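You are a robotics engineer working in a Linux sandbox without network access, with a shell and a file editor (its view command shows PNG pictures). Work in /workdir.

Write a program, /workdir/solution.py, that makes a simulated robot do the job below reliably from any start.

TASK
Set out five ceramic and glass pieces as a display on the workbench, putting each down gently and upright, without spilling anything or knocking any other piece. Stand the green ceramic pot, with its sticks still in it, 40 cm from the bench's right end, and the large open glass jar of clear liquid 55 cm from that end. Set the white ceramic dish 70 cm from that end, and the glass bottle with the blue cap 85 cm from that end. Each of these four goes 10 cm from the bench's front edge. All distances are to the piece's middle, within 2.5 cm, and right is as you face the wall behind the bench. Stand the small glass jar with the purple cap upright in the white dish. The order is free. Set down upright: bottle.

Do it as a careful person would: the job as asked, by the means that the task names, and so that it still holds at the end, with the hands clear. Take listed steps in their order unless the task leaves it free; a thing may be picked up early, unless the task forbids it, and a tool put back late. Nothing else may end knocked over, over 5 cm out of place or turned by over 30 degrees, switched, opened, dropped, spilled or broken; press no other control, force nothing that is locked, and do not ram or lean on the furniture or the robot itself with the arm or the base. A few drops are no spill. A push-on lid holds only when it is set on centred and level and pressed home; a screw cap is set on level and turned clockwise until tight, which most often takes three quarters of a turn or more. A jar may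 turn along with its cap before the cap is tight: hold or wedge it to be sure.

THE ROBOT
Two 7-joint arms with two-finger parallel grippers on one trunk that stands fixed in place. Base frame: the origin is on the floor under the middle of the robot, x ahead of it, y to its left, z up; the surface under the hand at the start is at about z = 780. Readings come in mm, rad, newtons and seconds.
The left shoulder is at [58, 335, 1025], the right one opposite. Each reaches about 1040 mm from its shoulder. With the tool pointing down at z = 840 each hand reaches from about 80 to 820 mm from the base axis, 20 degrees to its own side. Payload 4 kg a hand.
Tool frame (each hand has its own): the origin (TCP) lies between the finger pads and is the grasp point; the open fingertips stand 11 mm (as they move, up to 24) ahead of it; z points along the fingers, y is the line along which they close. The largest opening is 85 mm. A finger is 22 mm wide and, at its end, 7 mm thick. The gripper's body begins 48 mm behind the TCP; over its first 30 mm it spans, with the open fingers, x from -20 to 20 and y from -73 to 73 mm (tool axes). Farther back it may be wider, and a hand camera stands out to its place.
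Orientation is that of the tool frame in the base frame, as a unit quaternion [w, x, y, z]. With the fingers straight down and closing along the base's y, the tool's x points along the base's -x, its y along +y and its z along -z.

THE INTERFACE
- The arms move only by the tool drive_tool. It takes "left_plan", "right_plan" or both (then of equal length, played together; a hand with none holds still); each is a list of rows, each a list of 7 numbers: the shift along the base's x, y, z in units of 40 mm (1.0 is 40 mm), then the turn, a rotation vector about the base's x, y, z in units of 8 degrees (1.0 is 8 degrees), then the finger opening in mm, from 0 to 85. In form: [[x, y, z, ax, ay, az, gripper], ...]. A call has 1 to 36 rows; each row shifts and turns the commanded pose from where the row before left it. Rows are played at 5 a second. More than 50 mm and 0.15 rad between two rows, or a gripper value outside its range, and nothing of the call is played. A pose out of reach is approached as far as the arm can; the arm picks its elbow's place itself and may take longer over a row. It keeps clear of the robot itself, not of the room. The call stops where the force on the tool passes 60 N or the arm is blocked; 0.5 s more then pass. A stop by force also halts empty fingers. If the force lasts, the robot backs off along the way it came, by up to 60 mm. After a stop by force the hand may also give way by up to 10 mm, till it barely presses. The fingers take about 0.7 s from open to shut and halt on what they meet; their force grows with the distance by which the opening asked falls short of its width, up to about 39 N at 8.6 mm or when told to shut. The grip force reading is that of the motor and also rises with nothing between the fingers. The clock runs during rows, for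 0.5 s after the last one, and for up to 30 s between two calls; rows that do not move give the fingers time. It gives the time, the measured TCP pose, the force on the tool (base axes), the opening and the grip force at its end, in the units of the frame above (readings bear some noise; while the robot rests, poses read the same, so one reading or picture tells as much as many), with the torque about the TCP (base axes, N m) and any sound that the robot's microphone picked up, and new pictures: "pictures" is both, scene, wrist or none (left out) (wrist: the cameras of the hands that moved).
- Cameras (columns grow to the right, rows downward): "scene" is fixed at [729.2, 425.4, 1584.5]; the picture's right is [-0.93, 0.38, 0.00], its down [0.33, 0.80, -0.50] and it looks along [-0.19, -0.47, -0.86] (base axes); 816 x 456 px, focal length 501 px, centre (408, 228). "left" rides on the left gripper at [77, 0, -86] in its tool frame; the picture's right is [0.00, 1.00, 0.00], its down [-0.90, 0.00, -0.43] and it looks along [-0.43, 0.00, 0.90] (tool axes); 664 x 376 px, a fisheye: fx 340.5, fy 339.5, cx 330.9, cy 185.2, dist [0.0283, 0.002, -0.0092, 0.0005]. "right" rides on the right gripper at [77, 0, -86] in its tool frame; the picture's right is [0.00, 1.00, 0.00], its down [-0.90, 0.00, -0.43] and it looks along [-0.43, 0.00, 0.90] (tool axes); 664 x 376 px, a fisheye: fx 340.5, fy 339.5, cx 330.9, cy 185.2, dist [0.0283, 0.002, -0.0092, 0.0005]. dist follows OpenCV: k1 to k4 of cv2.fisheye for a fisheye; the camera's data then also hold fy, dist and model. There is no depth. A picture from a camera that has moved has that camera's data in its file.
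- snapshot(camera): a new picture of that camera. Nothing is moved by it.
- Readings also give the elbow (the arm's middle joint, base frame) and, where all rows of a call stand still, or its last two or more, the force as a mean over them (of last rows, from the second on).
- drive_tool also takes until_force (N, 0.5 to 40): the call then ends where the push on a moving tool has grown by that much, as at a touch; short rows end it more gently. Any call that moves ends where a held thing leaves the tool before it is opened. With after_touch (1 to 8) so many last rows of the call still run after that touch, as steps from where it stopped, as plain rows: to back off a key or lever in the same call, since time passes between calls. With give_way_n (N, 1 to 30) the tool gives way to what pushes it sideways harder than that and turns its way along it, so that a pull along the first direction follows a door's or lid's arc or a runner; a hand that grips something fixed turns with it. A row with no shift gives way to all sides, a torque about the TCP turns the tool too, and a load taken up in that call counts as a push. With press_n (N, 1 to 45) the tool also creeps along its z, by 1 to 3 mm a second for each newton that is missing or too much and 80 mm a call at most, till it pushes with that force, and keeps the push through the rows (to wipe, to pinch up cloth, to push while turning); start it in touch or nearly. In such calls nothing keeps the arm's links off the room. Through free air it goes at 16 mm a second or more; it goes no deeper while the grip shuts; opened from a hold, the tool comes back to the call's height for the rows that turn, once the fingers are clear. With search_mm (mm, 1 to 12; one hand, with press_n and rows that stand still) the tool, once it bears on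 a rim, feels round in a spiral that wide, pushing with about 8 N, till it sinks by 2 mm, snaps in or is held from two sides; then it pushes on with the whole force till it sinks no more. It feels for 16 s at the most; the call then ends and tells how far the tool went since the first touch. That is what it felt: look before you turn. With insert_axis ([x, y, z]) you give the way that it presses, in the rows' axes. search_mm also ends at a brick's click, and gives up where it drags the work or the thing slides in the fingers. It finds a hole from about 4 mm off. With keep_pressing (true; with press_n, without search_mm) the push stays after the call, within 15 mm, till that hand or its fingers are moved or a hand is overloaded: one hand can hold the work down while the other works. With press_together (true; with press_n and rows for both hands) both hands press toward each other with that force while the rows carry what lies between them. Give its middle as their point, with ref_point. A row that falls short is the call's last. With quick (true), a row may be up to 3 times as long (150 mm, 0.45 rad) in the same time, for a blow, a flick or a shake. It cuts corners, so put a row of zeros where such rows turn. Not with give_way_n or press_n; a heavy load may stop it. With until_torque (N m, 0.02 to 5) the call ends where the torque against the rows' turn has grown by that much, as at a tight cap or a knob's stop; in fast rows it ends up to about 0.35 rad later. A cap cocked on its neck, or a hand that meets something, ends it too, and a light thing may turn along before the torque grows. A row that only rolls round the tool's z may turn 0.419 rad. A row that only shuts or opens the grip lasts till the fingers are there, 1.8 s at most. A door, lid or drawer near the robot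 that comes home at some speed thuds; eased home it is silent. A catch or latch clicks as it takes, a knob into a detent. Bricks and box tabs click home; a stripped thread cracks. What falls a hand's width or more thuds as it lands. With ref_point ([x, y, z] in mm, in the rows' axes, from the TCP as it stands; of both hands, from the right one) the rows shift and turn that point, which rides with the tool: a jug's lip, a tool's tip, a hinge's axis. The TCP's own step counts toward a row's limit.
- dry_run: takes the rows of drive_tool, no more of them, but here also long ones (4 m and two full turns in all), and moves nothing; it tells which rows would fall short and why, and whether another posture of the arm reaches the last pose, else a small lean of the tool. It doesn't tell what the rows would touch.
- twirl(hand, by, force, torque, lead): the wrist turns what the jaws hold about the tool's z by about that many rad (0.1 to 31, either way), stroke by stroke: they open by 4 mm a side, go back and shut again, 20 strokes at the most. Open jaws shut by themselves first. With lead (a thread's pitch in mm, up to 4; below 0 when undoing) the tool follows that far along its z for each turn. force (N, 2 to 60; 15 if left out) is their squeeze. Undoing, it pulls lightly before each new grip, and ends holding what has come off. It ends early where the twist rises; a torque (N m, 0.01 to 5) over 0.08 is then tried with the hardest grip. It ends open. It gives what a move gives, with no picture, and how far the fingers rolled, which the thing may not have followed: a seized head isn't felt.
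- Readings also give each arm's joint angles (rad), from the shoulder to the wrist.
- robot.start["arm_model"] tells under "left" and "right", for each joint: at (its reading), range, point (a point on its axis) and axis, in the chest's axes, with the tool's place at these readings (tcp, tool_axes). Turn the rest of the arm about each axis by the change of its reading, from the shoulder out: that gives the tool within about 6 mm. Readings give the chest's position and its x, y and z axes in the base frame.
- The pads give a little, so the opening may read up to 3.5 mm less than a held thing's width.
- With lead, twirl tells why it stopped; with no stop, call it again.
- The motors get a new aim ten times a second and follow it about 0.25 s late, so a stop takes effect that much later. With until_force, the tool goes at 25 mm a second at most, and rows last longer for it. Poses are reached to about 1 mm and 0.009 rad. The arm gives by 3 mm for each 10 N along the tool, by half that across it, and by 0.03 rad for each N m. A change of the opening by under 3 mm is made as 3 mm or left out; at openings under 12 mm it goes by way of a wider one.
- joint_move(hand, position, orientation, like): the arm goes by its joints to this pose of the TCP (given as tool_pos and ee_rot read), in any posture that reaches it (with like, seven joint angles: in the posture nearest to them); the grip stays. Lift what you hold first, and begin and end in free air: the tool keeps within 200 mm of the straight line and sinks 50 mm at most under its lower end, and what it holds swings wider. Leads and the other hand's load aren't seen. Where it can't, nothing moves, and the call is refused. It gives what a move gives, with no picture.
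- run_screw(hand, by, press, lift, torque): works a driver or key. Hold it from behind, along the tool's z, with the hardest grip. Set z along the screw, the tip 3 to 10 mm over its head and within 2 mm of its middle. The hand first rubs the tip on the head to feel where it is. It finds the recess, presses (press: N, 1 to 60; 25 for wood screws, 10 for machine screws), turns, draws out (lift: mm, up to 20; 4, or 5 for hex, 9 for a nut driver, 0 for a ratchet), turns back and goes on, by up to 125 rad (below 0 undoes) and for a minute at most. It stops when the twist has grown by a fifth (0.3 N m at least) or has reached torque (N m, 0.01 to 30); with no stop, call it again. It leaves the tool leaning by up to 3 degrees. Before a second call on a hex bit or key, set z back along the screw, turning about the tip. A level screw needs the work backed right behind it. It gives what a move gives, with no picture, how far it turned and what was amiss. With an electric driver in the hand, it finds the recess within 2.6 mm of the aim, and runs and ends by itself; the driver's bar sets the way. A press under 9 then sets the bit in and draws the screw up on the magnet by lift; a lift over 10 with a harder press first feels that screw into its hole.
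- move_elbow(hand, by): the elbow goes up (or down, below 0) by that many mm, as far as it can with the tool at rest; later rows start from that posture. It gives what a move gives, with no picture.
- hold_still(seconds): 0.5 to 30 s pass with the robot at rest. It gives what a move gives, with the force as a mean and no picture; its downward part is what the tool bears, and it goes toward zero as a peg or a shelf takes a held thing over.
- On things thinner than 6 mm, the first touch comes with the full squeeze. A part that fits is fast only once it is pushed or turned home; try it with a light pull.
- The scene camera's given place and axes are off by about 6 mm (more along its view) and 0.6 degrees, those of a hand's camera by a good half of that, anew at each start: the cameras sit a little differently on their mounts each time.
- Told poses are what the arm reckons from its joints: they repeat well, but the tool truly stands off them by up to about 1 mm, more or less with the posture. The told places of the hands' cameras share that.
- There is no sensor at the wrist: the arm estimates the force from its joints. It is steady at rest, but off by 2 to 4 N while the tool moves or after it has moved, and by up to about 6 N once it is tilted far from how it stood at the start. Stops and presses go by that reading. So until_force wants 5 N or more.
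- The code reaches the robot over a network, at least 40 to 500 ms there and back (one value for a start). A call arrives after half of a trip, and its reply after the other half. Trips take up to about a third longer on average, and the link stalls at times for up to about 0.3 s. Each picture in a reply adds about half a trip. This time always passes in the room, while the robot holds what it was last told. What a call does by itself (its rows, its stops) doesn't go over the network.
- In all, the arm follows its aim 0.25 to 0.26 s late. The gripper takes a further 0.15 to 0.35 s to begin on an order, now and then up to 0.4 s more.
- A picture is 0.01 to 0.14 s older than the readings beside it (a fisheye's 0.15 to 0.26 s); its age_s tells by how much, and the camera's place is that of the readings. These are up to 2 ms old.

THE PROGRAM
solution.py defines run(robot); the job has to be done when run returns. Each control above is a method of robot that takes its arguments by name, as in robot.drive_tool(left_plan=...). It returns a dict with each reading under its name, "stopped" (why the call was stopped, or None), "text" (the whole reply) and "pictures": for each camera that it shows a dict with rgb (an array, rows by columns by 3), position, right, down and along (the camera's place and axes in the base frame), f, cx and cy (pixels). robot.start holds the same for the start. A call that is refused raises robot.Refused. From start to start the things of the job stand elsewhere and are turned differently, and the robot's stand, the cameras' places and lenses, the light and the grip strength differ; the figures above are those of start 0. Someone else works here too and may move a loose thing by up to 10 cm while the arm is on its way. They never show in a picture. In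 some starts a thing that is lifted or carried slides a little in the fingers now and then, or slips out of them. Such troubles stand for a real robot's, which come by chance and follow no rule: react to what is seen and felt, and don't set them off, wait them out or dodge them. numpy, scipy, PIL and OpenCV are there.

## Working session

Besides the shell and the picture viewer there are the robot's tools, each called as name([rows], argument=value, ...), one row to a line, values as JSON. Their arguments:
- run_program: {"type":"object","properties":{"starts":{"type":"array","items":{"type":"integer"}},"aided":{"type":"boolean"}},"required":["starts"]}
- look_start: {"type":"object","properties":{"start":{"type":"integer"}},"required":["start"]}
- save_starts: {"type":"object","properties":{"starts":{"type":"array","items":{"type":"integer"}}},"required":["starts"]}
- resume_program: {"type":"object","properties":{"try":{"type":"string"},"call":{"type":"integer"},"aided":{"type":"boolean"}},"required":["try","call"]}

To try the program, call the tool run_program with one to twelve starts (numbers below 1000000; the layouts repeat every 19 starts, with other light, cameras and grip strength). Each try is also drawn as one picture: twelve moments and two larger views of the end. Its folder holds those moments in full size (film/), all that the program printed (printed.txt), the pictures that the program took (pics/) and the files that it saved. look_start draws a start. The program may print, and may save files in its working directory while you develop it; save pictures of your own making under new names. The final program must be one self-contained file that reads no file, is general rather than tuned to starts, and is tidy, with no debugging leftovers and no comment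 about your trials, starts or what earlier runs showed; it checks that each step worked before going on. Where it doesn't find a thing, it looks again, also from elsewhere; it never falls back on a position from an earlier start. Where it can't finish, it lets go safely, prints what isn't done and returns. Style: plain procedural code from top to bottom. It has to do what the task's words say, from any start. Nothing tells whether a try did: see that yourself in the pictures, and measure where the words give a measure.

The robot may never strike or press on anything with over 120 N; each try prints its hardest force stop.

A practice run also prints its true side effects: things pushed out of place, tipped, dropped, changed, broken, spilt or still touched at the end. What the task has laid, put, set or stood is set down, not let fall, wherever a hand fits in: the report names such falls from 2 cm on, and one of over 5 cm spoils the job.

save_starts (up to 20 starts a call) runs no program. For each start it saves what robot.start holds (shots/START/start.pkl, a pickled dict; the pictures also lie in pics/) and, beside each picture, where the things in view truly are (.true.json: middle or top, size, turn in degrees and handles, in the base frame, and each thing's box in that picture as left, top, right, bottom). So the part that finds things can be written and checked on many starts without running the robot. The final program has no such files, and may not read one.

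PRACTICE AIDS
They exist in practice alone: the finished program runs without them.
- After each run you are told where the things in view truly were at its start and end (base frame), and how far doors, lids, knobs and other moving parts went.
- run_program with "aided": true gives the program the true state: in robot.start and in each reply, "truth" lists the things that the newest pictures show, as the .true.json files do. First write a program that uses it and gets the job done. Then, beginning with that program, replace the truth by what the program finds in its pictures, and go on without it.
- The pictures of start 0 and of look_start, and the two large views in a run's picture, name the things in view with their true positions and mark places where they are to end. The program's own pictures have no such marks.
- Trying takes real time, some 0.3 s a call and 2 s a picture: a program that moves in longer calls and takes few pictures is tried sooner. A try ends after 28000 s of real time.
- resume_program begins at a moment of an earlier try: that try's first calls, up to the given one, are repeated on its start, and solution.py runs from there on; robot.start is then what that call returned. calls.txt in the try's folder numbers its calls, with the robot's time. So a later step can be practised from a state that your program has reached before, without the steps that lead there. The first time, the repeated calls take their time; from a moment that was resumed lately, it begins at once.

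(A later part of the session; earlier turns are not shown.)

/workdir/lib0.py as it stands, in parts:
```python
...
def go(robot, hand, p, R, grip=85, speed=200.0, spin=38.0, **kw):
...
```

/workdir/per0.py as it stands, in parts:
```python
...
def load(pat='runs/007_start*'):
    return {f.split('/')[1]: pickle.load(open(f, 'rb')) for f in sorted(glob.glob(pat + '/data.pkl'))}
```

```bash
cd /workdir && cat > main.py <<'EOF'
"""Set out five ceramic and glass pieces in a row along the front of the workbench.

The hand cameras look straight down. Each piece is known by the circle at its top, and the bench by
where its wood ends. Pieces are carried just clear of the bench, round the others, and lowered until
they touch. Lengths are in mm, angles in degrees, places in the base frame.
"""
import cv2
import numpy as np
from scipy import ndimage, optimize, stats
from scipy.spatial.transform import Rotation

# radius, height: the body. ring: radius of the circle seen at its top. cap: depth of a coloured cap.
# width: what the jaws read when they hold it. grip: height at which they hold it.
PIECES = {
    'pot': dict(radius=33, height=85, ring=29.7, cap=0, width=66, grip=62),
    'jar': dict(radius=32, height=86, ring=27.8, cap=0, width=64, grip=60),
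    'dish': dict(radius=50, height=25, ring=50.3, cap=0, width=4, grip=12),
    'bottle': dict(radius=24, height=96, ring=14.9, cap=12, width=47, grip=56),
    'small jar': dict(radius=21, height=56, ring=16.6, cap=12, width=42, grip=34),
}
FROM_RIGHT_END = {'pot': 400, 'jar': 550, 'dish': 700, 'bottle': 850}
FROM_FRONT_EDGE = 100
CLOSE_ENOUGH = 12
DISH_FLOOR, DISH_WALL_RADIUS, DISH_WALL_SLOPE = 4, 45.2, 11
STICK_HEIGHT = 135

SIDE = {'left': 1, 'right': -1}
SHOULDER = np.array([58.0, 335.0, 1025.0])
UPPER_ARM, FOREARM, WRIST_TO_TCP = 421, 314, 309
ELBOW_UP = [0, 0.2, 0, 1.7, 0, 0.8, 0]
FINGER_MARKS = np.array([[-10, -43.5, 11], [11, -44, 6.9], [-10, 43.5, 11], [11, 44, 6.9]])

BENCH_TOP_ABOUT = 780.0
SURVEY_HEIGHT, TRAVEL_HEIGHT, CARRY_HEIGHT = 290, 200, 18
SURVEY_STOPS = {'right': (-600, -350, -150), 'left': (600, 430, 240, 50)}
WOOD = np.array([200, 160, 105], np.float32)
UP = np.array([0.0, 0.0, 1.0])


# ---------------------------------------------------------------- moving

def orientation(yaw=0, lean=25, roll=0):
    """Fingers down with the camera on the far side. At a lean of 25 the camera looks straight down."""
    return Rotation.from_euler('ZYX', [yaw, -lean, roll + 180], degrees=True).as_matrix()


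def tool_pose(job, hand):
    turn = Rotation.from_quat(np.roll(job['readings'][hand + '_ee_rot'], -1))
    return np.array(job['readings'][hand + '_tool_pos'], float), turn.as_matrix()


def drive(job, hand, rows, **options):
    reply = job['robot'].drive_tool(**{hand + '_plan': np.asarray(rows, float).tolist()}, **options)
    job['readings'].update(reply)
    return reply['stopped']


def move(job, hand, target, axes=None, speed=220, **options):
    """Go along a straight line, easing in and out. True if the tool got there."""
    position, now = tool_pose(job, hand)
    axes = now if axes is None else axes
    shift = np.asarray(target) - position
    turn = Rotation.from_matrix(axes @ now.T).as_rotvec(degrees=True)
    seconds = 1.5 * max(np.linalg.norm(shift) / speed, np.linalg.norm(turn) / 38)
    time = np.linspace(0, 1, int(np.clip(5 * seconds + 3, 4, 37)))
    rows = [[*(part * shift / 40), *(part * turn / 8), job['opening'][hand]]
            for part in np.diff(3 * time ** 2 - 2 * time ** 3)]
    stopped = drive(job, hand, rows, **options)
    position, now = tool_pose(job, hand)
    askew = np.degrees(Rotation.from_matrix(axes @ now.T).magnitude())
    return not stopped and np.linalg.norm(position - target) < 4 and askew < 2.5


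def move_to_height(job, hand, height, **options):
    """Go straight up or down till the TCP is that far above the bench."""
    x, y, _ = tool_pose(job, hand)[0]
    return move(job, hand, [x, y, job['top'] + height], **options)


def set_opening(job, hand, width):
    job['opening'][hand] = width
    drive(job, hand, [[0, 0, 0, 0, 0, 0, width]])


def park(job, hand):
    """Bring the hand high up to its own side, elbow up and fingers open."""
    if hand in job['parked']:
        return
    if tool_pose(job, hand)[0][2] < job['top'] + TRAVEL_HEIGHT - 5:
        move_to_height(job, hand, TRAVEL_HEIGHT, speed=100)
    job['opening'][hand] = 85
    place = [530.0, 450.0 * SIDE[hand], job['top'] + SURVEY_HEIGHT]
    turn = np.roll(Rotation.from_matrix(orientation()).as_quat(), 1).tolist()
    try:
        job['readings'].update(job['robot'].joint_move(hand=hand, position=place, orientation=turn, like=ELBOW_UP))
    except job['robot'].Refused:
        move(job, hand, place, orientation())
    job['parked'].add(hand)


def travel(job, hand, target, axes, opening=85):
    """Take the empty hand to a place above all the pieces, with the other hand out of the way."""
    park(job, 'left' if hand == 'right' else 'right')
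    job['parked'].discard(hand)
    if tool_pose(job, hand)[0][2] < job['top'] + TRAVEL_HEIGHT - 5:
        move_to_height(job, hand, TRAVEL_HEIGHT, speed=100)
    job['opening'][hand] = opening
    return move(job, hand, target, axes)


# ---------------------------------------------------------------- pictures

def wood_colour(rgb):
    """The commonest colour among the warmest parts of a picture."""
    pixels = rgb[::4, ::4].reshape(-1, 3) + 1
    pixels = pixels[pixels.sum(axis=1) > 120]
    hue = np.log(pixels[:, :2] / pixels[:, 1:])
    warmth = hue.sum(axis=1)
    low, high = np.percentile(warmth, [75, 90])
    off = np.linalg.norm(hue - np.median(hue[(warmth >= low) & (warmth <= high)], axis=0), axis=1)
    return np.median(pixels[off <= off.min() + 0.1], axis=0)


def take_view(job, hand):
    """A picture of the hand's camera, with its colours scaled so that the bench always looks alike."""
    picture = job['robot'].snapshot(camera=hand)['pictures'][hand]
    rgb = picture['rgb'].astype(np.float32)
    return dict(picture, image=rgb * (WOOD / wood_colour(rgb)), hand=hand, tool=tool_pose(job, hand),
                axes=np.array([picture['right'], picture['down'], picture['along']]))


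def eye(job, view):
    return view['position'] + job['mount'][view['hand']] @ view['axes']


def project(job, view, points):
    local = (points - eye(job, view)) @ view['axes'].T
    aside = np.hypot(local[..., 0], local[..., 1]) + 1e-9
    angle = np.minimum(np.arctan2(aside, local[..., 2]), 1.4)
    bent = angle * np.polyval([*view['dist'][::-1], 1.0], angle ** 2) / aside
    return view['cx'] - 0.5 + view['f'] * bent * local[..., 0], view['cy'] - 0.5 + view['fy'] * bent * local[..., 1]


def colours_at(job, view, places, level):
    """Logarithms of red, green and blue at a 2-D array of places on a level; NaN outside the picture."""
    points = np.dstack([places, np.broadcast_to(level, places.shape[:2])])
    u, v = (part.astype(np.float32) for part in project(job, view, points))
    seen = cv2.remap(view['image'], u, v, cv2.INTER_LINEAR, borderValue=(np.nan,) * 3)
    return np.ascontiguousarray(np.log(seen + 8).transpose(2, 0, 1))


def lattice(origin, first, first_steps, second, second_steps):
    return origin + np.multiply.outer(first_steps, first)[:, None] + np.multiply.outer(second_steps, second)


def compass(count):
    angles = np.linspace(0, 2 * np.pi, count, endpoint=False)
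    return np.column_stack([np.cos(angles), np.sin(angles)])


def calibrate(job, hand, views):
    """Find how the camera sits on its mount from the tops and inner corners of the open fingertips."""
    red = np.median([view['image'][200:285, :, 0] for view in views], axis=0)
    red = cv2.resize(red, None, fx=4, fy=4)
    seen = []
    for first, innermost in ((150, np.max), (374, np.min)):
        patch = red[:, 4 * first:4 * (first + 140)]
        labels, count = ndimage.label(patch < 0.62 * np.median(patch[:60]))
        if count == 0:
            return False
        rows, columns = np.nonzero(labels == 1 + np.bincount(labels.ravel())[1:].argmax())
        seen += [first + (innermost(columns) - 1.5) / 4, 200 + (rows.min() - 1.5) / 4]
    position, axes = views[0]['tool']

    def misfit(shift):
        u, v = project({'mount': {hand: shift}}, views[0], position + FINGER_MARKS @ axes.T)
        return np.array([u[0], v[1], u[2], v[3]]) - seen

    fit = optimize.least_squares(misfit, np.zeros(3))
    if np.abs(fit.fun).max() > 3 or np.linalg.norm(fit.x) > 16:
        return False
    job['mount'][hand] = fit.x
    return True


# ---------------------------------------------------------------- finding the bench

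def wood_begins(job, view, places):
    """For each line of places 1 mm apart, the first one where grey floor gives way to wood."""
    red, _, blue = colours_at(job, view, places, job['top'])
    warmth = np.where(red > np.log(95), red - blue, np.nan)
    windows = np.lib.stride_tricks.sliding_window_view(warmth, 16, axis=1)
    floor, wood = windows[..., :6].max(axis=2), windows[..., 10:].min(axis=2)
    step = np.nan_to_num(np.where((floor < 0.38) & (wood > 0.45), wood - floor, 0)) > 0.15
    return np.array([line[np.argmax(hits) + 9] for line, hits in zip(places, step) if hits.any()]).reshape(-1, 2)


def find_front_edge(job, views):
    points = np.vstack([wood_begins(job, view, lattice(eye(job, view)[:2], [0, 1], np.arange(-250, 251, 10),
                                                       [1, 0], np.arange(-260, 160))) for view in views])
    if len(points) < 12:
        return False
    slope, x = stats.siegelslopes(points[:, 0], points[:, 1])
    if np.mean(np.abs(x + slope * points[:, 1] - points[:, 0]) < 5) < 0.5:
        return False
    job['leftward'] = np.array([slope, 1]) / np.hypot(slope, 1)
    job['inward'] = np.array([1, -slope]) / np.hypot(slope, 1)
    job['front'] = np.array([x, 0.0])
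    return True


def find_right_end(job, view):
    below = (eye(job, view)[:2] - job['front']) @ job['leftward']
    points = wood_begins(job, view, lattice(job['front'], job['inward'], np.arange(20, 260, 6),
                                            job['leftward'], below + np.arange(-300, 250)))
    along = (points - job['front']) @ job['leftward']
    if len(along) < 15 or np.sum(np.abs(along - np.median(along)) < 4) < 15:
        return False
    job['corner'] = job['front'] + np.median(along) * job['leftward']
    return True


def depth(job, places):
    """How far places lie behind the bench's front edge."""
    return (places - job['front']) @ job['inward']


def survey_view(job, hand, y, behind_edge=110):
    x, y = job['front'] + behind_edge * job['inward'] + y * job['leftward']
    travel(job, hand, [x, y, job['top'] + SURVEY_HEIGHT], orientation())
    return take_view(job, hand)


def survey(job):
    """Find the front edge, the cameras' mounts, the bench's height and right end, and the pieces."""
    for x, y in ((530, -330), (620, -200), (480, -450), (700, -330)):
        travel(job, 'right', [x, y, job['top'] + SURVEY_HEIGHT], orientation())
        if find_front_edge(job, [take_view(job, 'right')]):
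            break
    else:
        return False
    views = []
    for hand, stops in SURVEY_STOPS.items():
        row = [survey_view(job, hand, y) for y in stops]
        if not calibrate(job, hand, row):
            calibrate(job, hand, [survey_view(job, hand, y - 40, 140) for y in stops])
        views += row
    sightings = [sighting for view in views for sighting in notice(job, view).values()]
    if len(sightings) >= 3:
        job['top'] = float(np.median([sighting['foot'] for sighting in sightings]))
    return find_front_edge(job, views) and (
        any(find_right_end(job, view) for view in views[:2])
        or any(find_right_end(job, survey_view(job, 'right', y, 80)) for y in (-720, -480, -820)))


# ---------------------------------------------------------------- finding the pieces

def ring_evidence(name, at):
    """How much the colours across a circle look like the top of a piece; 1 or more is sure.

    at(step) gives the logarithms of red, green and blue that far outside the circle.
    """
    if name == 'pot':  # a green rim round a darker inside
        red, green, _ = at(1.5)
        inside = np.maximum(at(-2)[1], at(-6)[1])
        return np.minimum.reduce([green - inside, 6 * (green - red + 0.14), np.log(165) - inside]) / 0.2
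    if name == 'jar':  # the glass rim shows as a thin dark line
        return (np.minimum(np.minimum(at(-3)[1], at(3)[1]), np.log(175)) - at(0)[1]) / 0.2
    inside, outside = at(-2.5), at(2.5)
    if name == 'dish':  # white against anything else
        return np.minimum(inside[2] - outside[2], 3 * (inside[2] - np.log(125))) / 0.3
    if name == 'bottle':  # blue
        tint, around = (blue - red for red, _, blue in (inside, outside))
    else:  # purple
        tint, around = (np.minimum(red, blue) - green for red, green, blue in (inside, outside))
    return np.minimum(tint - around, 4 * tint) / 0.5


def ring_candidates(job, view, name):
    """The two places under the camera where the piece's circle fits best."""
    piece, step = PIECES[name], 1.5
    margin = int((piece['ring'] + 5) / step) + 1
    below = job['front'] + ((eye(job, view)[:2] - job['front']) @ job['leftward']) * job['leftward']
    places = lattice(below, job['inward'], step * np.arange(-margin, 240 + margin),
                     job['leftward'], step * np.arange(-200 - margin, 200 + margin))
    colours = colours_at(job, view, places, job['top'] + piece['height'] - piece['cap'] / 2)
    places = places[margin:-margin, margin:-margin]
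    score = np.zeros(places.shape[:2], np.float32)
    for way in compass(32):
        def at(outward):
            row, column = margin + np.rint((piece['ring'] + outward) / step * way).astype(int)
            return colours[:, row:row + score.shape[0], column:column + score.shape[1]]
        score += np.fmin(np.fmax(ring_evidence(name, at), 0), 1) / 32
    found = []
    while len(found) < 2 and score.max() > 0.45:
        found.append(places[np.unravel_index(score.argmax(), score.shape)])
        score[np.linalg.norm(places - found[-1], axis=2) < 20] = 0
    return found


def fit_ring(job, view, name, centre, foot):
    """Fit the piece's circle near a guess. Its size tells how high the piece's foot is."""
    piece, ways, camera = PIECES[name], compass(90), eye(job, view)
    for _ in range(3):
        radii = piece['ring'] + np.arange(-4, 4.1, 0.2)
        top = foot + piece['height']
        level = top - piece['cap'] * (ways @ (camera[:2] - centre) > piece['ring'])
        evidence = np.nan_to_num(ring_evidence(name, lambda outward: colours_at(
            job, view, centre + ways[:, None] * (radii + outward)[:, None], level[:, None])))
        peak = evidence.max(axis=1)
        weight = np.maximum(evidence - 0.6 * peak[:, None], 0) + 1e-9
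        reach, clear = weight @ radii / weight.sum(axis=1), peak > 0.4
        if clear.sum() < 20:
            return None
        fit = optimize.least_squares(lambda circle: (ways @ circle[:2] + circle[2] - reach)[clear],
                                     [0, 0, piece['ring']], loss='cauchy', f_scale=0.5)
        centre = centre + fit.x[:2]
    scale = piece['ring'] / fit.x[2]
    return dict(place=centre, scaled_place=camera[:2] + scale * (centre - camera[:2]), scale=scale,
                foot=camera[2] + scale * (top - camera[2]) - piece['height'],
                share=np.sum(np.abs(fit.fun) < 1.2) / len(ways),
                slant=np.degrees(np.arctan2(np.linalg.norm(centre - camera[:2]), camera[2] - top)))


def spot(job, view, name):
    """Where a view shows the piece standing upright, or None."""
    fits = [fit_ring(job, view, name, place, job['top']) for place in ring_candidates(job, view, name)]
    fits = [fit for fit in fits if fit and fit['share'] > 0.7 and abs(fit['scale'] - 1) < 0.07 and fit['slant'] < 45]
    return max(fits, key=lambda fit: fit['share'], default=None)


def find_sticks(job, view, place):
    """The ways in which sticks lean out of the pot: there wood covers its green rim."""
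    ways = compass(72)
    red, green, _ = colours_at(job, view, (place + 31 * ways)[None], job['top'] + PIECES['pot']['height'])[:, 0]
    return ways[(red - green > 0.14) & (red > np.log(110))]


def notice(job, view, held=None):
    """Bring what is known of the pieces up to date with a view, and return what it shows."""
    sightings = {name: spot(job, view, name) for name in PIECES if name != held}
    sightings = {name: sighting for name, sighting in sightings.items() if sighting}
    for name, sighting in sightings.items():
        job['places'][name] = sighting['place']
        if name == 'pot' and sighting['slant'] < 30:
            job['sticks'] = find_sticks(job, view, sighting['place'])
    return sightings


def look_over(job, place):
    """Look down on a place with the nearer hand."""
    hand = 'left' if place[1] > 0 else 'right'
    if hand in job['parked'] and abs(place[1]) < 120:
        hand = next(iter(set(SIDE) - job['parked']), hand)
    travel(job, hand, [min(place[0] - 40, 740), place[1], job['top'] + TRAVEL_HEIGHT], orientation())
    return notice(job, take_view(job, hand))


def inspect(job, name):
    """Look at a piece where it was last seen, and forget that place if it is not there."""
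    sighting = look_over(job, job['places'][name]).get(name)
    if sighting is None:
        del job['places'][name]
    return sighting


def search(job):
    """Look for missing pieces from several rows of viewpoints."""
    for behind_edge, aside in ((60, 90), (170, 0), (110, -60)):
        for hand, stops in SURVEY_STOPS.items():
            for y in stops:
                if len(job['places']) == len(PIECES):
                    return
                notice(job, survey_view(job, hand, y - aside * SIDE[hand], behind_edge))


# ---------------------------------------------------------------- planning

def goal(job, name):
    if name == 'small jar':
        return job['places'].get('dish')
    return job['corner'] + FROM_FRONT_EDGE * job['inward'] + FROM_RIGHT_END[name] * job['leftward']


def in_dish(job, place):
    return 'dish' in job['places'] and np.linalg.norm(place - job['places']['dish']) < 30


def in_place(job, name):
    if name not in job['places']:
        return False
    if name == 'small jar':
        return in_place(job, 'dish') and in_dish(job, job['places'][name])
    return np.linalg.norm(job['places'][name] - goal(job, name)) < CLOSE_ENOUGH


def hand_balls(axes, offset, opening):
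    """Balls (x, y, z, radius) that cover the hand, measured from the foot of the piece that it grips."""
    half, tip = opening / 2, 24 - 13 * (opening / 85) ** 2
    joints = np.array([[5, half + 3, tip - 4], [5, half + 8, tip - 36], [13, half + 26, tip - 51],
                       [13, 55 + half / 6, -63 - half / 1.8]])
    finger = np.vstack([np.linspace(low, high, 4) for low, high in zip(joints, joints[1:])])
    balls = [[x * front, y * side, z, 7] for x, y, z in finger for front in (1, -1) for side in (1, -1)]
    balls += [[0, 0, -70, 22], [0, 0, -105, 38], [0, 0, -150, 45], [-45, 0, -97, 27], [82, 0, -97, 21],
              [60, 25, -150, 28], [60, -25, -150, 28]]
    balls = np.array(balls, float)
    return np.column_stack([balls[:, :3] @ axes.T + offset, balls[:, 3]])


def posts(job, without, sticks=True):
    """Upright cylinders (x, y, radius, height) that cover the standing pieces."""
    found = [[*place, PIECES[name]['radius'], PIECES[name]['height']]
             for name, place in job['places'].items() if name not in without]
    if sticks and 'pot' in job['places']:
        found += [[*(job['places']['pot'] + 40 * way), 12, STICK_HEIGHT] for way in job['sticks']]
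    return np.array(found, float).reshape(-1, 4)


def clearance(places, balls, cylinders):
    """The smallest gap between the balls, put at each of the places, and the cylinders."""
    apart = np.linalg.norm(places[..., None, None, :] + balls[:, None, :2] - cylinders[:, :2], axis=-1)
    gaps = np.hypot(np.maximum(apart - cylinders[:, 2], 0), np.maximum(balls[:, 2:3] - cylinders[:, 3], 0))
    return (gaps - balls[:, 3:]).min(axis=(-2, -1), initial=100)


def strain(job, grip, places, rise=0):
    """How awkward it is for the arm to hold the grip at each of the places; infinite where it cannot."""
    pointing = grip['axes'][:, 2]
    wrist = np.insert(places, 2, job['top'] + rise, axis=-1) + grip['offset'] - WRIST_TO_TCP * pointing
    line = wrist - SHOULDER * [1, SIDE[grip['hand']], 1]
    span = np.linalg.norm(line, axis=-1, keepdims=True)
    way = line / span
    upward = UP - way * way[..., 2:]
    along = (UPPER_ARM ** 2 - FOREARM ** 2 + span ** 2) / (2 * span)
    out = np.sqrt(np.maximum(UPPER_ARM ** 2 - along ** 2, 0))
    forearm = line - along * way - out * upward / np.linalg.norm(upward, axis=-1, keepdims=True)
    bend = np.degrees(np.arccos(np.clip(forearm @ pointing / FOREARM, -1, 1)))
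    span, overhang = span[..., 0], depth(job, wrist[..., :2])
    cost = np.maximum(span - 650, 0) / 4 + 1.5 * np.maximum(22 - bend, 0) + np.maximum(overhang - 190, 0) / 4
    return np.where((span < 718) & (bend < 105) & (overhang < 265), cost, np.inf)


def grips(name):
    """All ways to hold a piece: the dish by its sloping wall, the others across their middle."""
    found = []
    for yaw in range(-90, 91, 15):
        if name == 'dish':
            for side in (1, -1):
                axes = orientation(yaw, 0, side * DISH_WALL_SLOPE)
                inward = np.array([*axes[:2, 2], 0]) / np.linalg.norm(axes[:2, 2])
                offset = PIECES[name]['grip'] * UP - DISH_WALL_RADIUS * inward - 24 * axes[:, 2]
                found.append(dict(axes=axes, offset=offset, cost=abs(yaw) / 30 - 3 * inward[0]))
        else:
            found += [dict(axes=orientation(yaw, lean), offset=PIECES[name]['grip'] * UP,
                           cost=abs(yaw) / 10 + abs(lean - 22) / 4) for lean in (8, 15, 22, 30, 38)]
    return [dict(grip, hand=hand) for grip in found for hand in SIDE]


def carry_height(job, name, start, target):
    over_rim = name == 'small jar' and (in_dish(job, start) or in_dish(job, target))
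    return PIECES['dish']['height'] + 13 if over_rim else CARRY_HEIGHT


def room_at(job, name, grip, place):
    """The gap left for the piece and the open hand round it, standing at a place."""
    without = {name, 'dish'} if name == 'small jar' and in_dish(job, place) else {name}
    own_place = name != 'pot' or np.linalg.norm(place - job['places'][name]) < 5
    hand = hand_balls(grip['axes'], grip['offset'], PIECES[name]['width'] + 19)
    return clearance(place, hand, posts(job, without, sticks=own_place))


def find_route(job, name, grip, start, target):
    """The corner by way of which the piece passes the others best, with the cost of that route, or None."""
    piece, rise = PIECES[name], carry_height(job, name, start, target)
    balls = np.vstack([hand_balls(grip['axes'], grip['offset'] + rise * UP, piece['width']),
                       [0, 0, 0, piece['radius']]])
    others = posts(job, {name, 'dish'} if rise > CARRY_HEIGHT else {name}, sticks=name != 'pot')
    middle = (start + target) / 2
    corners = lattice(middle, job['inward'], np.arange(-150, 151, 30),
                      job['leftward'], np.arange(-240, 241, 40)).reshape(-1, 2)
    corners = corners[(depth(job, corners) > piece['radius']) & (depth(job, corners) < 270)]
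    least = min(5, clearance(start, balls, others) - 0.5)
    best = None
    for corner in [middle, *corners]:
        cost = (np.linalg.norm(corner - start) + np.linalg.norm(target - corner)
                - np.linalg.norm(target - start)) / 10
        if best and cost >= best['cost']:
            continue
        path = np.vstack([np.linspace(start, corner, 16), np.linspace(corner, target, 16)])
        gaps = clearance(path, balls, others)
        cost += np.mean(np.maximum(30 - gaps, 0) ** 2) / 2 + strain(job, grip, path, rise).max()
        if gaps.min() > least and cost < (best['cost'] if best else np.inf):
            best = dict(cost=cost, stops=[target] if corner is middle else [corner, target])
    return best


def is_free(job, name, place):
    without = {name, 'dish'} if name == 'small jar' and in_dish(job, place) else {name}
    body = np.array([[0, 0, 0, PIECES[name]['radius']]], float)
    return clearance(place, body, posts(job, without, sticks=False)) > 10


def plan(job, name, target):
    """The best grip for taking a piece to a free place, or None."""
    start = job['places'][name]
    jar_inside = name == 'dish' and 'small jar' in job['places'] and in_dish(job, job['places']['small jar'])
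    if jar_inside or not is_free(job, name, target):
        return None
    options = []
    for grip in grips(name):
        ends = np.array([start, target])
        effort = max(strain(job, grip, ends).max(), strain(job, grip, ends, 90).max())
        room = min(room_at(job, name, grip, start), room_at(job, name, grip, target))
        if room > 4 and np.isfinite(effort):
            failed = sum(hand == grip['hand'] and np.allclose(axes, grip['axes'], atol=0.3)
                         for hand, axes in job['failed'].get(name, []))
            cost = effort + max(22 - room, 0) ** 2 / 8 + 3 * (grip['hand'] in job['parked']) + 15 * failed
            options.append(dict(grip, cost=grip['cost'] + cost))
    best = None
    for grip in sorted(options, key=lambda option: option['cost'])[:40]:
        if best and grip['cost'] >= best['cost']:
            break
        route = find_route(job, name, grip, start, target)
        if route and (best is None or grip['cost'] + route['cost'] / 2 < best['cost']):
            best = dict(grip, cost=grip['cost'] + route['cost'] / 2)
    return best


def next_move(job):
    """The piece to move next and its target: its goal if possible, else a place out of the way."""
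    waiting = [name for name in PIECES if name in job['places'] and not in_place(job, name)]
    ready = [name for name in waiting if name != 'small jar' or in_place(job, 'dish')]
    plans = [(name, plan(job, name, goal(job, name))) for name in ready]
    plans = [(grip['cost'] + 12 * rank, name) for rank, (name, grip) in enumerate(plans) if grip]
    if plans:
        name = min(plans)[1]
        return name, goal(job, name)
    goals = np.array([goal(job, name) for name in FROM_RIGHT_END])
    spare = lattice(job['corner'], job['inward'], np.array([100, 215]),
                    job['leftward'], np.arange(300, 1200, 50)).reshape(-1, 2)
    spare = spare[np.linalg.norm(spare[:, None] - goals, axis=2).min(axis=1) > 110]
    for name in sorted(waiting, key=lambda name: np.linalg.norm(goals - job['places'][name], axis=1).min()):
        away = np.linalg.norm(spare - job['places'][name], axis=1)
        for place in spare[np.argsort(away)][np.sort(away) > 60][:10]:
            if name not in job['set_aside'] and plan(job, name, place):
                job['set_aside'].add(name)
                return name, place
    return None


# ---------------------------------------------------------------- handling

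def holding(job, hand, name):
    return job['readings'][hand + '_grip_width'] > PIECES[name]['width'] / 2


def let_go(job, hand, name):
    """Open the fingers a little and lift them clear."""
    set_opening(job, hand, PIECES[name]['width'] + 14)
    position = tool_pose(job, hand)[0]
    move(job, hand, position + 60 * UP, speed=70)
    job['held'] = None


def pick_up(job, name, grip, foot):
    """Come down on the piece, looking again from just above it, and grip it. True if it is held."""
    hand, piece, place = grip['hand'], PIECES[name], job['places'][name]
    x, y = place + grip['offset'][:2]
    above = max(piece['height'] + 38, 90)
    if not (travel(job, hand, [x, y, job['top'] + TRAVEL_HEIGHT], grip['axes'], piece['width'] + 19)
            and move(job, hand, [x, y, job['top'] + above], grip['axes'], speed=100)):
        job['failed'].setdefault(name, []).append((hand, grip['axes']))
        return False
    sighting = notice(job, take_view(job, hand)).get(name)
    if sighting is None or np.linalg.norm(sighting['place'] - place) > 8:
        print(f'The {name} is not where it was; looking again.')
        return False
    hold = np.append(sighting['place'], foot) + grip['offset']
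    if not (room_at(job, name, grip, sighting['place']) > 2
            and move(job, hand, [*hold[:2], job['top'] + above], grip['axes'])
            and move(job, hand, hold, grip['axes'], speed=25, until_force=9)):
        print(f'The way down to the {name} is not clear.')
        job['failed'].setdefault(name, []).append((hand, grip['axes']))
        return False
    set_opening(job, hand, piece['width'] + 6)
    set_opening(job, hand, 0)
    job['held'] = hand, name
    if holding(job, hand, name) and abs(job['readings'][hand + '_grip_width'] - piece['width']) < 5:
        return True
    print(f'The fingers did not close on the {name} properly.')
    job['failed'].setdefault(name, []).append((hand, grip['axes']))
    let_go(job, hand, name)
    return False


def carry(job, name, grip, target):
    """Lift the piece and take it over its target. True if it is there and still held."""
    hand, start = grip['hand'], job['places'][name]
    rise = carry_height(job, name, start, target)
    lifted = grip['offset'] + (job['top'] + rise) * UP
    if not move(job, hand, np.append(start, 0) + lifted, grip['axes'], speed=35):
        return False
    notice(job, take_view(job, hand), held=name)
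    route = find_route(job, name, grip, start, target)
    if route is None or not holding(job, hand, name):
        return False
    for stop in route['stops']:
        if not (move(job, hand, np.append(stop, 0) + lifted, grip['axes'], speed=90) and holding(job, hand, name)):
            return False
        notice(job, take_view(job, hand), held=name)
    return True


def set_down(job, hand, name):
    """Lower the piece slowly till the bench stops it twice at the same height, and let go."""
    for _ in range(6):
        position = tool_pose(job, hand)[0]
        if not holding(job, hand, name):
            break
        arrived = move(job, hand, position - 45 * UP, speed=12, until_force=5)
        if not arrived and position[2] - tool_pose(job, hand)[0][2] < 2:
            break
    let_go(job, hand, name)


def shift_piece(job, name, target):
    """One attempt to take a piece to a target; what came of it is seen afterwards."""
    into_dish = name == 'small jar' and in_dish(job, target)
    if into_dish and not (inspect(job, 'dish') and in_place(job, 'dish')):
        return
    if into_dish:
        target = job['places']['dish']
    else:
        look_over(job, target)
    sighting = inspect(job, name)
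    grip = sighting and plan(job, name, target)
    if not grip:
        return
    raised = DISH_FLOOR if name == 'small jar' and in_dish(job, sighting['place']) else 0
    if not pick_up(job, name, grip, job['top'] + raised):
        return
    if not carry(job, name, grip, target):
        print(f'The {name} did not get to its place this time.')
    job['places'][name] = (tool_pose(job, grip['hand'])[0] - grip['offset'])[:2]
    set_down(job, grip['hand'], name)
    inspect(job, name)


def display_is_complete(job):
    """Look afresh at every piece of the display."""
    return all(name in job['places'] and inspect(job, name) and in_place(job, name) for name in PIECES)


def arrange(job):
    searches = 0
    for _ in range(24):
        if len(job['places']) < len(PIECES) and searches < 4:
            searches += 1
            search(job)
        if all(in_place(job, name) for name in PIECES):
            if display_is_complete(job):
                return
            continue
        step = next_move(job)
        if step is None:
            return
        shift_piece(job, *step)


def run(robot):
    job = dict(robot=robot, readings=dict(robot.start), top=BENCH_TOP_ABOUT, places={}, sticks=compass(12),
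               mount={hand: np.zeros(3) for hand in SIDE}, opening={hand: 85 for hand in SIDE},
               parked=set(), held=None, failed={}, set_aside=set())
    for hand in SIDE:
        park(job, hand)
    if not survey(job):
        print("Not done: the bench's front edge and right end were not found, so nothing was moved.")
        return
    try:
        arrange(job)
    except robot.Refused as refusal:
        print('A move was refused:', refusal)
        if job['held']:
            set_down(job, *job['held'])
    for hand in SIDE:
        park(job, hand)
    for name in PIECES:
        if name not in job['places']:
            print(f'Not done: the {name} was not found standing upright.')
        elif not in_place(job, name):
            print(f'Not done: the {name} is not in its place.')
        else:
            print(f'The {name} stands {np.linalg.norm(job["places"][name] - goal(job, name)):.0f} mm from its place.')
EOF
cat > off1.py <<'EOF'
import main as m, numpy as np, pickle, glob, sys, time
TN={'pot':'brush pot','jar':'rinsing jar','dish':'thinner dish','bottle':'thinner bottle','small jar':'cement jar'}
def view_of(d):
    class R: 
        def snapshot(s,camera): return {'pictures':{camera:d['pic']}}
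    return m.take_view(dict(robot=R(),readings=d['state']),d['cam'])
if __name__=='__main__':
  E={};F={}
  for f in sorted(glob.glob('runs/007_start*/data.pkl')):
    D=pickle.load(open(f,'rb')); T={t['name']:t for t in D[-1]['truth']}; top=T['workbench']['top']
    job=dict(top=780.,places={},sticks=m.compass(12),mount={h:np.zeros(3) for h in m.SIDE},parked=set(),failed={},set_aside=set())
    ok0=m.find_front_edge(job,[view_of(D[0])]); f0=job['front'][0]-top[0]+130, job['leftward'][0]
    V=[view_of(d) for d in D if d['tag']=='survey']
    oks=[m.calibrate(job,h,[v for v in V if v['hand']==h]) for h in m.SIDE]
    S=[(n,s) for v in V for n,s in m.notice(job,v).items()]
    job['top']=np.median([s['foot'] for n,s in S])
    ok=m.find_front_edge(job,V),m.find_right_end(job,V[0])
    ge=[(m.goal(job,n)-[top[0]-30,top[1]-950+m.FROM_RIGHT_END[n]]).round(1).tolist() for n in ('pot','bottle')]
    print(f[9:16],ok0,np.round(f0,3),oks,ok,'top',job['top'].round(1),len(S),len(job['places']),ge,np.degrees(np.arctan2(*job['sticks'].T[::-1])).round().astype(int))
    for d in D[2:-1]:
        for n,s in m.notice(job,view_of(d)).items():
            e=s['place']-T[TN[n]]['centre'][:2]
            E.setdefault((n,d['tag'].split()[0] if d['tag'].endswith(TN[n]) else 'other'),[]).append([*e,s['foot']-780,s['share']])
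  for k,e in sorted(E.items()):
    e=np.array(e); print(k,len(e),'mean',e.mean(axis=0).round(2),'std',e.std(axis=0).round(2),'max',np.linalg.norm(e[:,:2],axis=1).max().round(1),e[:,3].min().round(2))
EOF
time python3 off1.py
```

```text
start20 True [-4.4  0. ] [True, True] (True, True) top 778.1 14 5 [[-2.8, -0.8], [-1.3, -0.8]] [  0   5  20  25 -25 -20 -15  -5]
start21 True [1.922 0.004] [True, True] (True, True) top 777.7 13 5 [[0.8, -2.6], [1.3, -2.6]] [  0   5  15  20  25 -25 -20  -5]
start25 True [-0.077 -0.004] [True, True] (True, True) top 779.0 14 5 [[1.2, 0.7], [0.2, 0.7]] [  0   5  10  15  20 -25 -20  -5]
start29 True [4. 0.] [True, True] (True, True) top 780.0 16 5 [[2.4, 0.6], [3.0, 0.6]] [  0  15  20  25 -25 -20  -5]
start30 True [0. 0.] [True, True] (True, True) top 777.0 14 5 [[-0.7, -0.8], [-0.4, -0.8]] [  0  15  20  25 -25 -20  -5]
start31 True [-0.6  0. ] [True, True] (True, True) top 779.3 14 5 [[0.9, -0.6], [-0.4, -0.6]] [  0   5  15  20  25 -25 -20 -15  -5]
start37 True [3.756 0.005] [True, True] (True, True) top 779.8 15 5 [[0.7, 0.9], [1.2, 0.9]] [  0  15  20  25 -25 -20  -5]
start41 True [0.3 0. ] [True, True] (True, True) top 779.4 14 5 [[0.5, 0.4], [0.8, 0.4]] [  0  10  15  20  25 -30 -25 -20  -5]
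start42 True [-3.51  -0.009] [True, True] (True, True) top 778.1 16 5 [[1.0, 2.0], [1.5, 2.0]] [  0   5  15  20  25 -25 -20  -5]
start43 True [-0.1 -0. ] [True, True] (True, True) top 779.1 14 5 [[0.9, 1.4], [1.4, 1.4]] [  0  15  20  25 -30 -25 -20  -5]
start47 True [1.1 0. ] [True, True] (True, True) top 776.9 13 5 [[-1.4, 1.1], [0.1, 1.1]] [  0  15  20  25 -25 -20  -5]
start57 True [5.425 0.006] [True, True] (True, True) top 780.2 15 5 [[1.4, -1.1], [1.3, -1.1]] [  0  15  20  25 -25 -20  -5]
('bottle', 'above') 12 mean [-0.49  0.49 -2.77  1.  ] std [0.56 0.53 1.17 0.01] max 1.9 0.98
('bottle', 'hover') 12 mean [ 0.52  0.38 -0.17  0.99] std [0.75 0.48 0.77 0.01] max 2.2 0.96
('bottle', 'other') 37 mean [0.24 0.52 1.57 0.95] std [1.45 1.39 3.82 0.07] max 3.3 0.76
('dish', 'above') 12 mean [ 0.16  0.23 -0.07  1.  ] std [0.78 0.81 0.58 0.  ] max 2.0 0.99
('dish', 'hover') 12 mean [0.18 0.48 0.06 1.  ] std [0.88 0.93 0.92 0.  ] max 2.4 1.0
('dish', 'other') 68 mean [0.38 0.17 1.46 0.95] std [1.31 1.39 1.61 0.08] max 4.5 0.71
('jar', 'above') 12 mean [-0.26 -0.05  0.14  1.  ] std [0.56 0.5  0.59 0.01] max 1.4 0.98
('jar', 'hover') 12 mean [-0.16  0.16  0.56  1.  ] std [0.58 0.76 1.13 0.  ] max 2.3 1.0
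('jar', 'other') 53 mean [-0.01  0.26 -2.48  0.95] std [1.14 1.6  1.52 0.07] max 4.6 0.71
('pot', 'above') 12 mean [-0.25 -0.    1.13  0.83] std [0.54 0.73 0.97 0.02] max 1.6 0.79
('pot', 'hover') 11 mean [ 0.65  0.54 -0.76  0.81] std [0.53 0.78 1.43 0.03] max 2.4 0.74
('pot', 'other') 53 mean [ 0.63 -0.48 -0.84  0.82] std [1.27 1.82 2.66 0.03] max 5.4 0.71
('small jar', 'above') 12 mean [-0.07  0.21 -2.38  1.  ] std [0.84 0.79 1.38 0.  ] max 2.1 1.0
('small jar', 'hover') 12 mean [0.08 0.43 0.78 1.  ] std [0.8  0.83 0.78 0.  ] max 1.8 1.0
('small jar', 'other') 59 mean [ 0.62  0.21 -1.79  0.99] std [1.24 1.4  3.21 0.04] max 4.4 0.83
real	0m32.424s
user	0m32.911s
sys	0m0.963s
```

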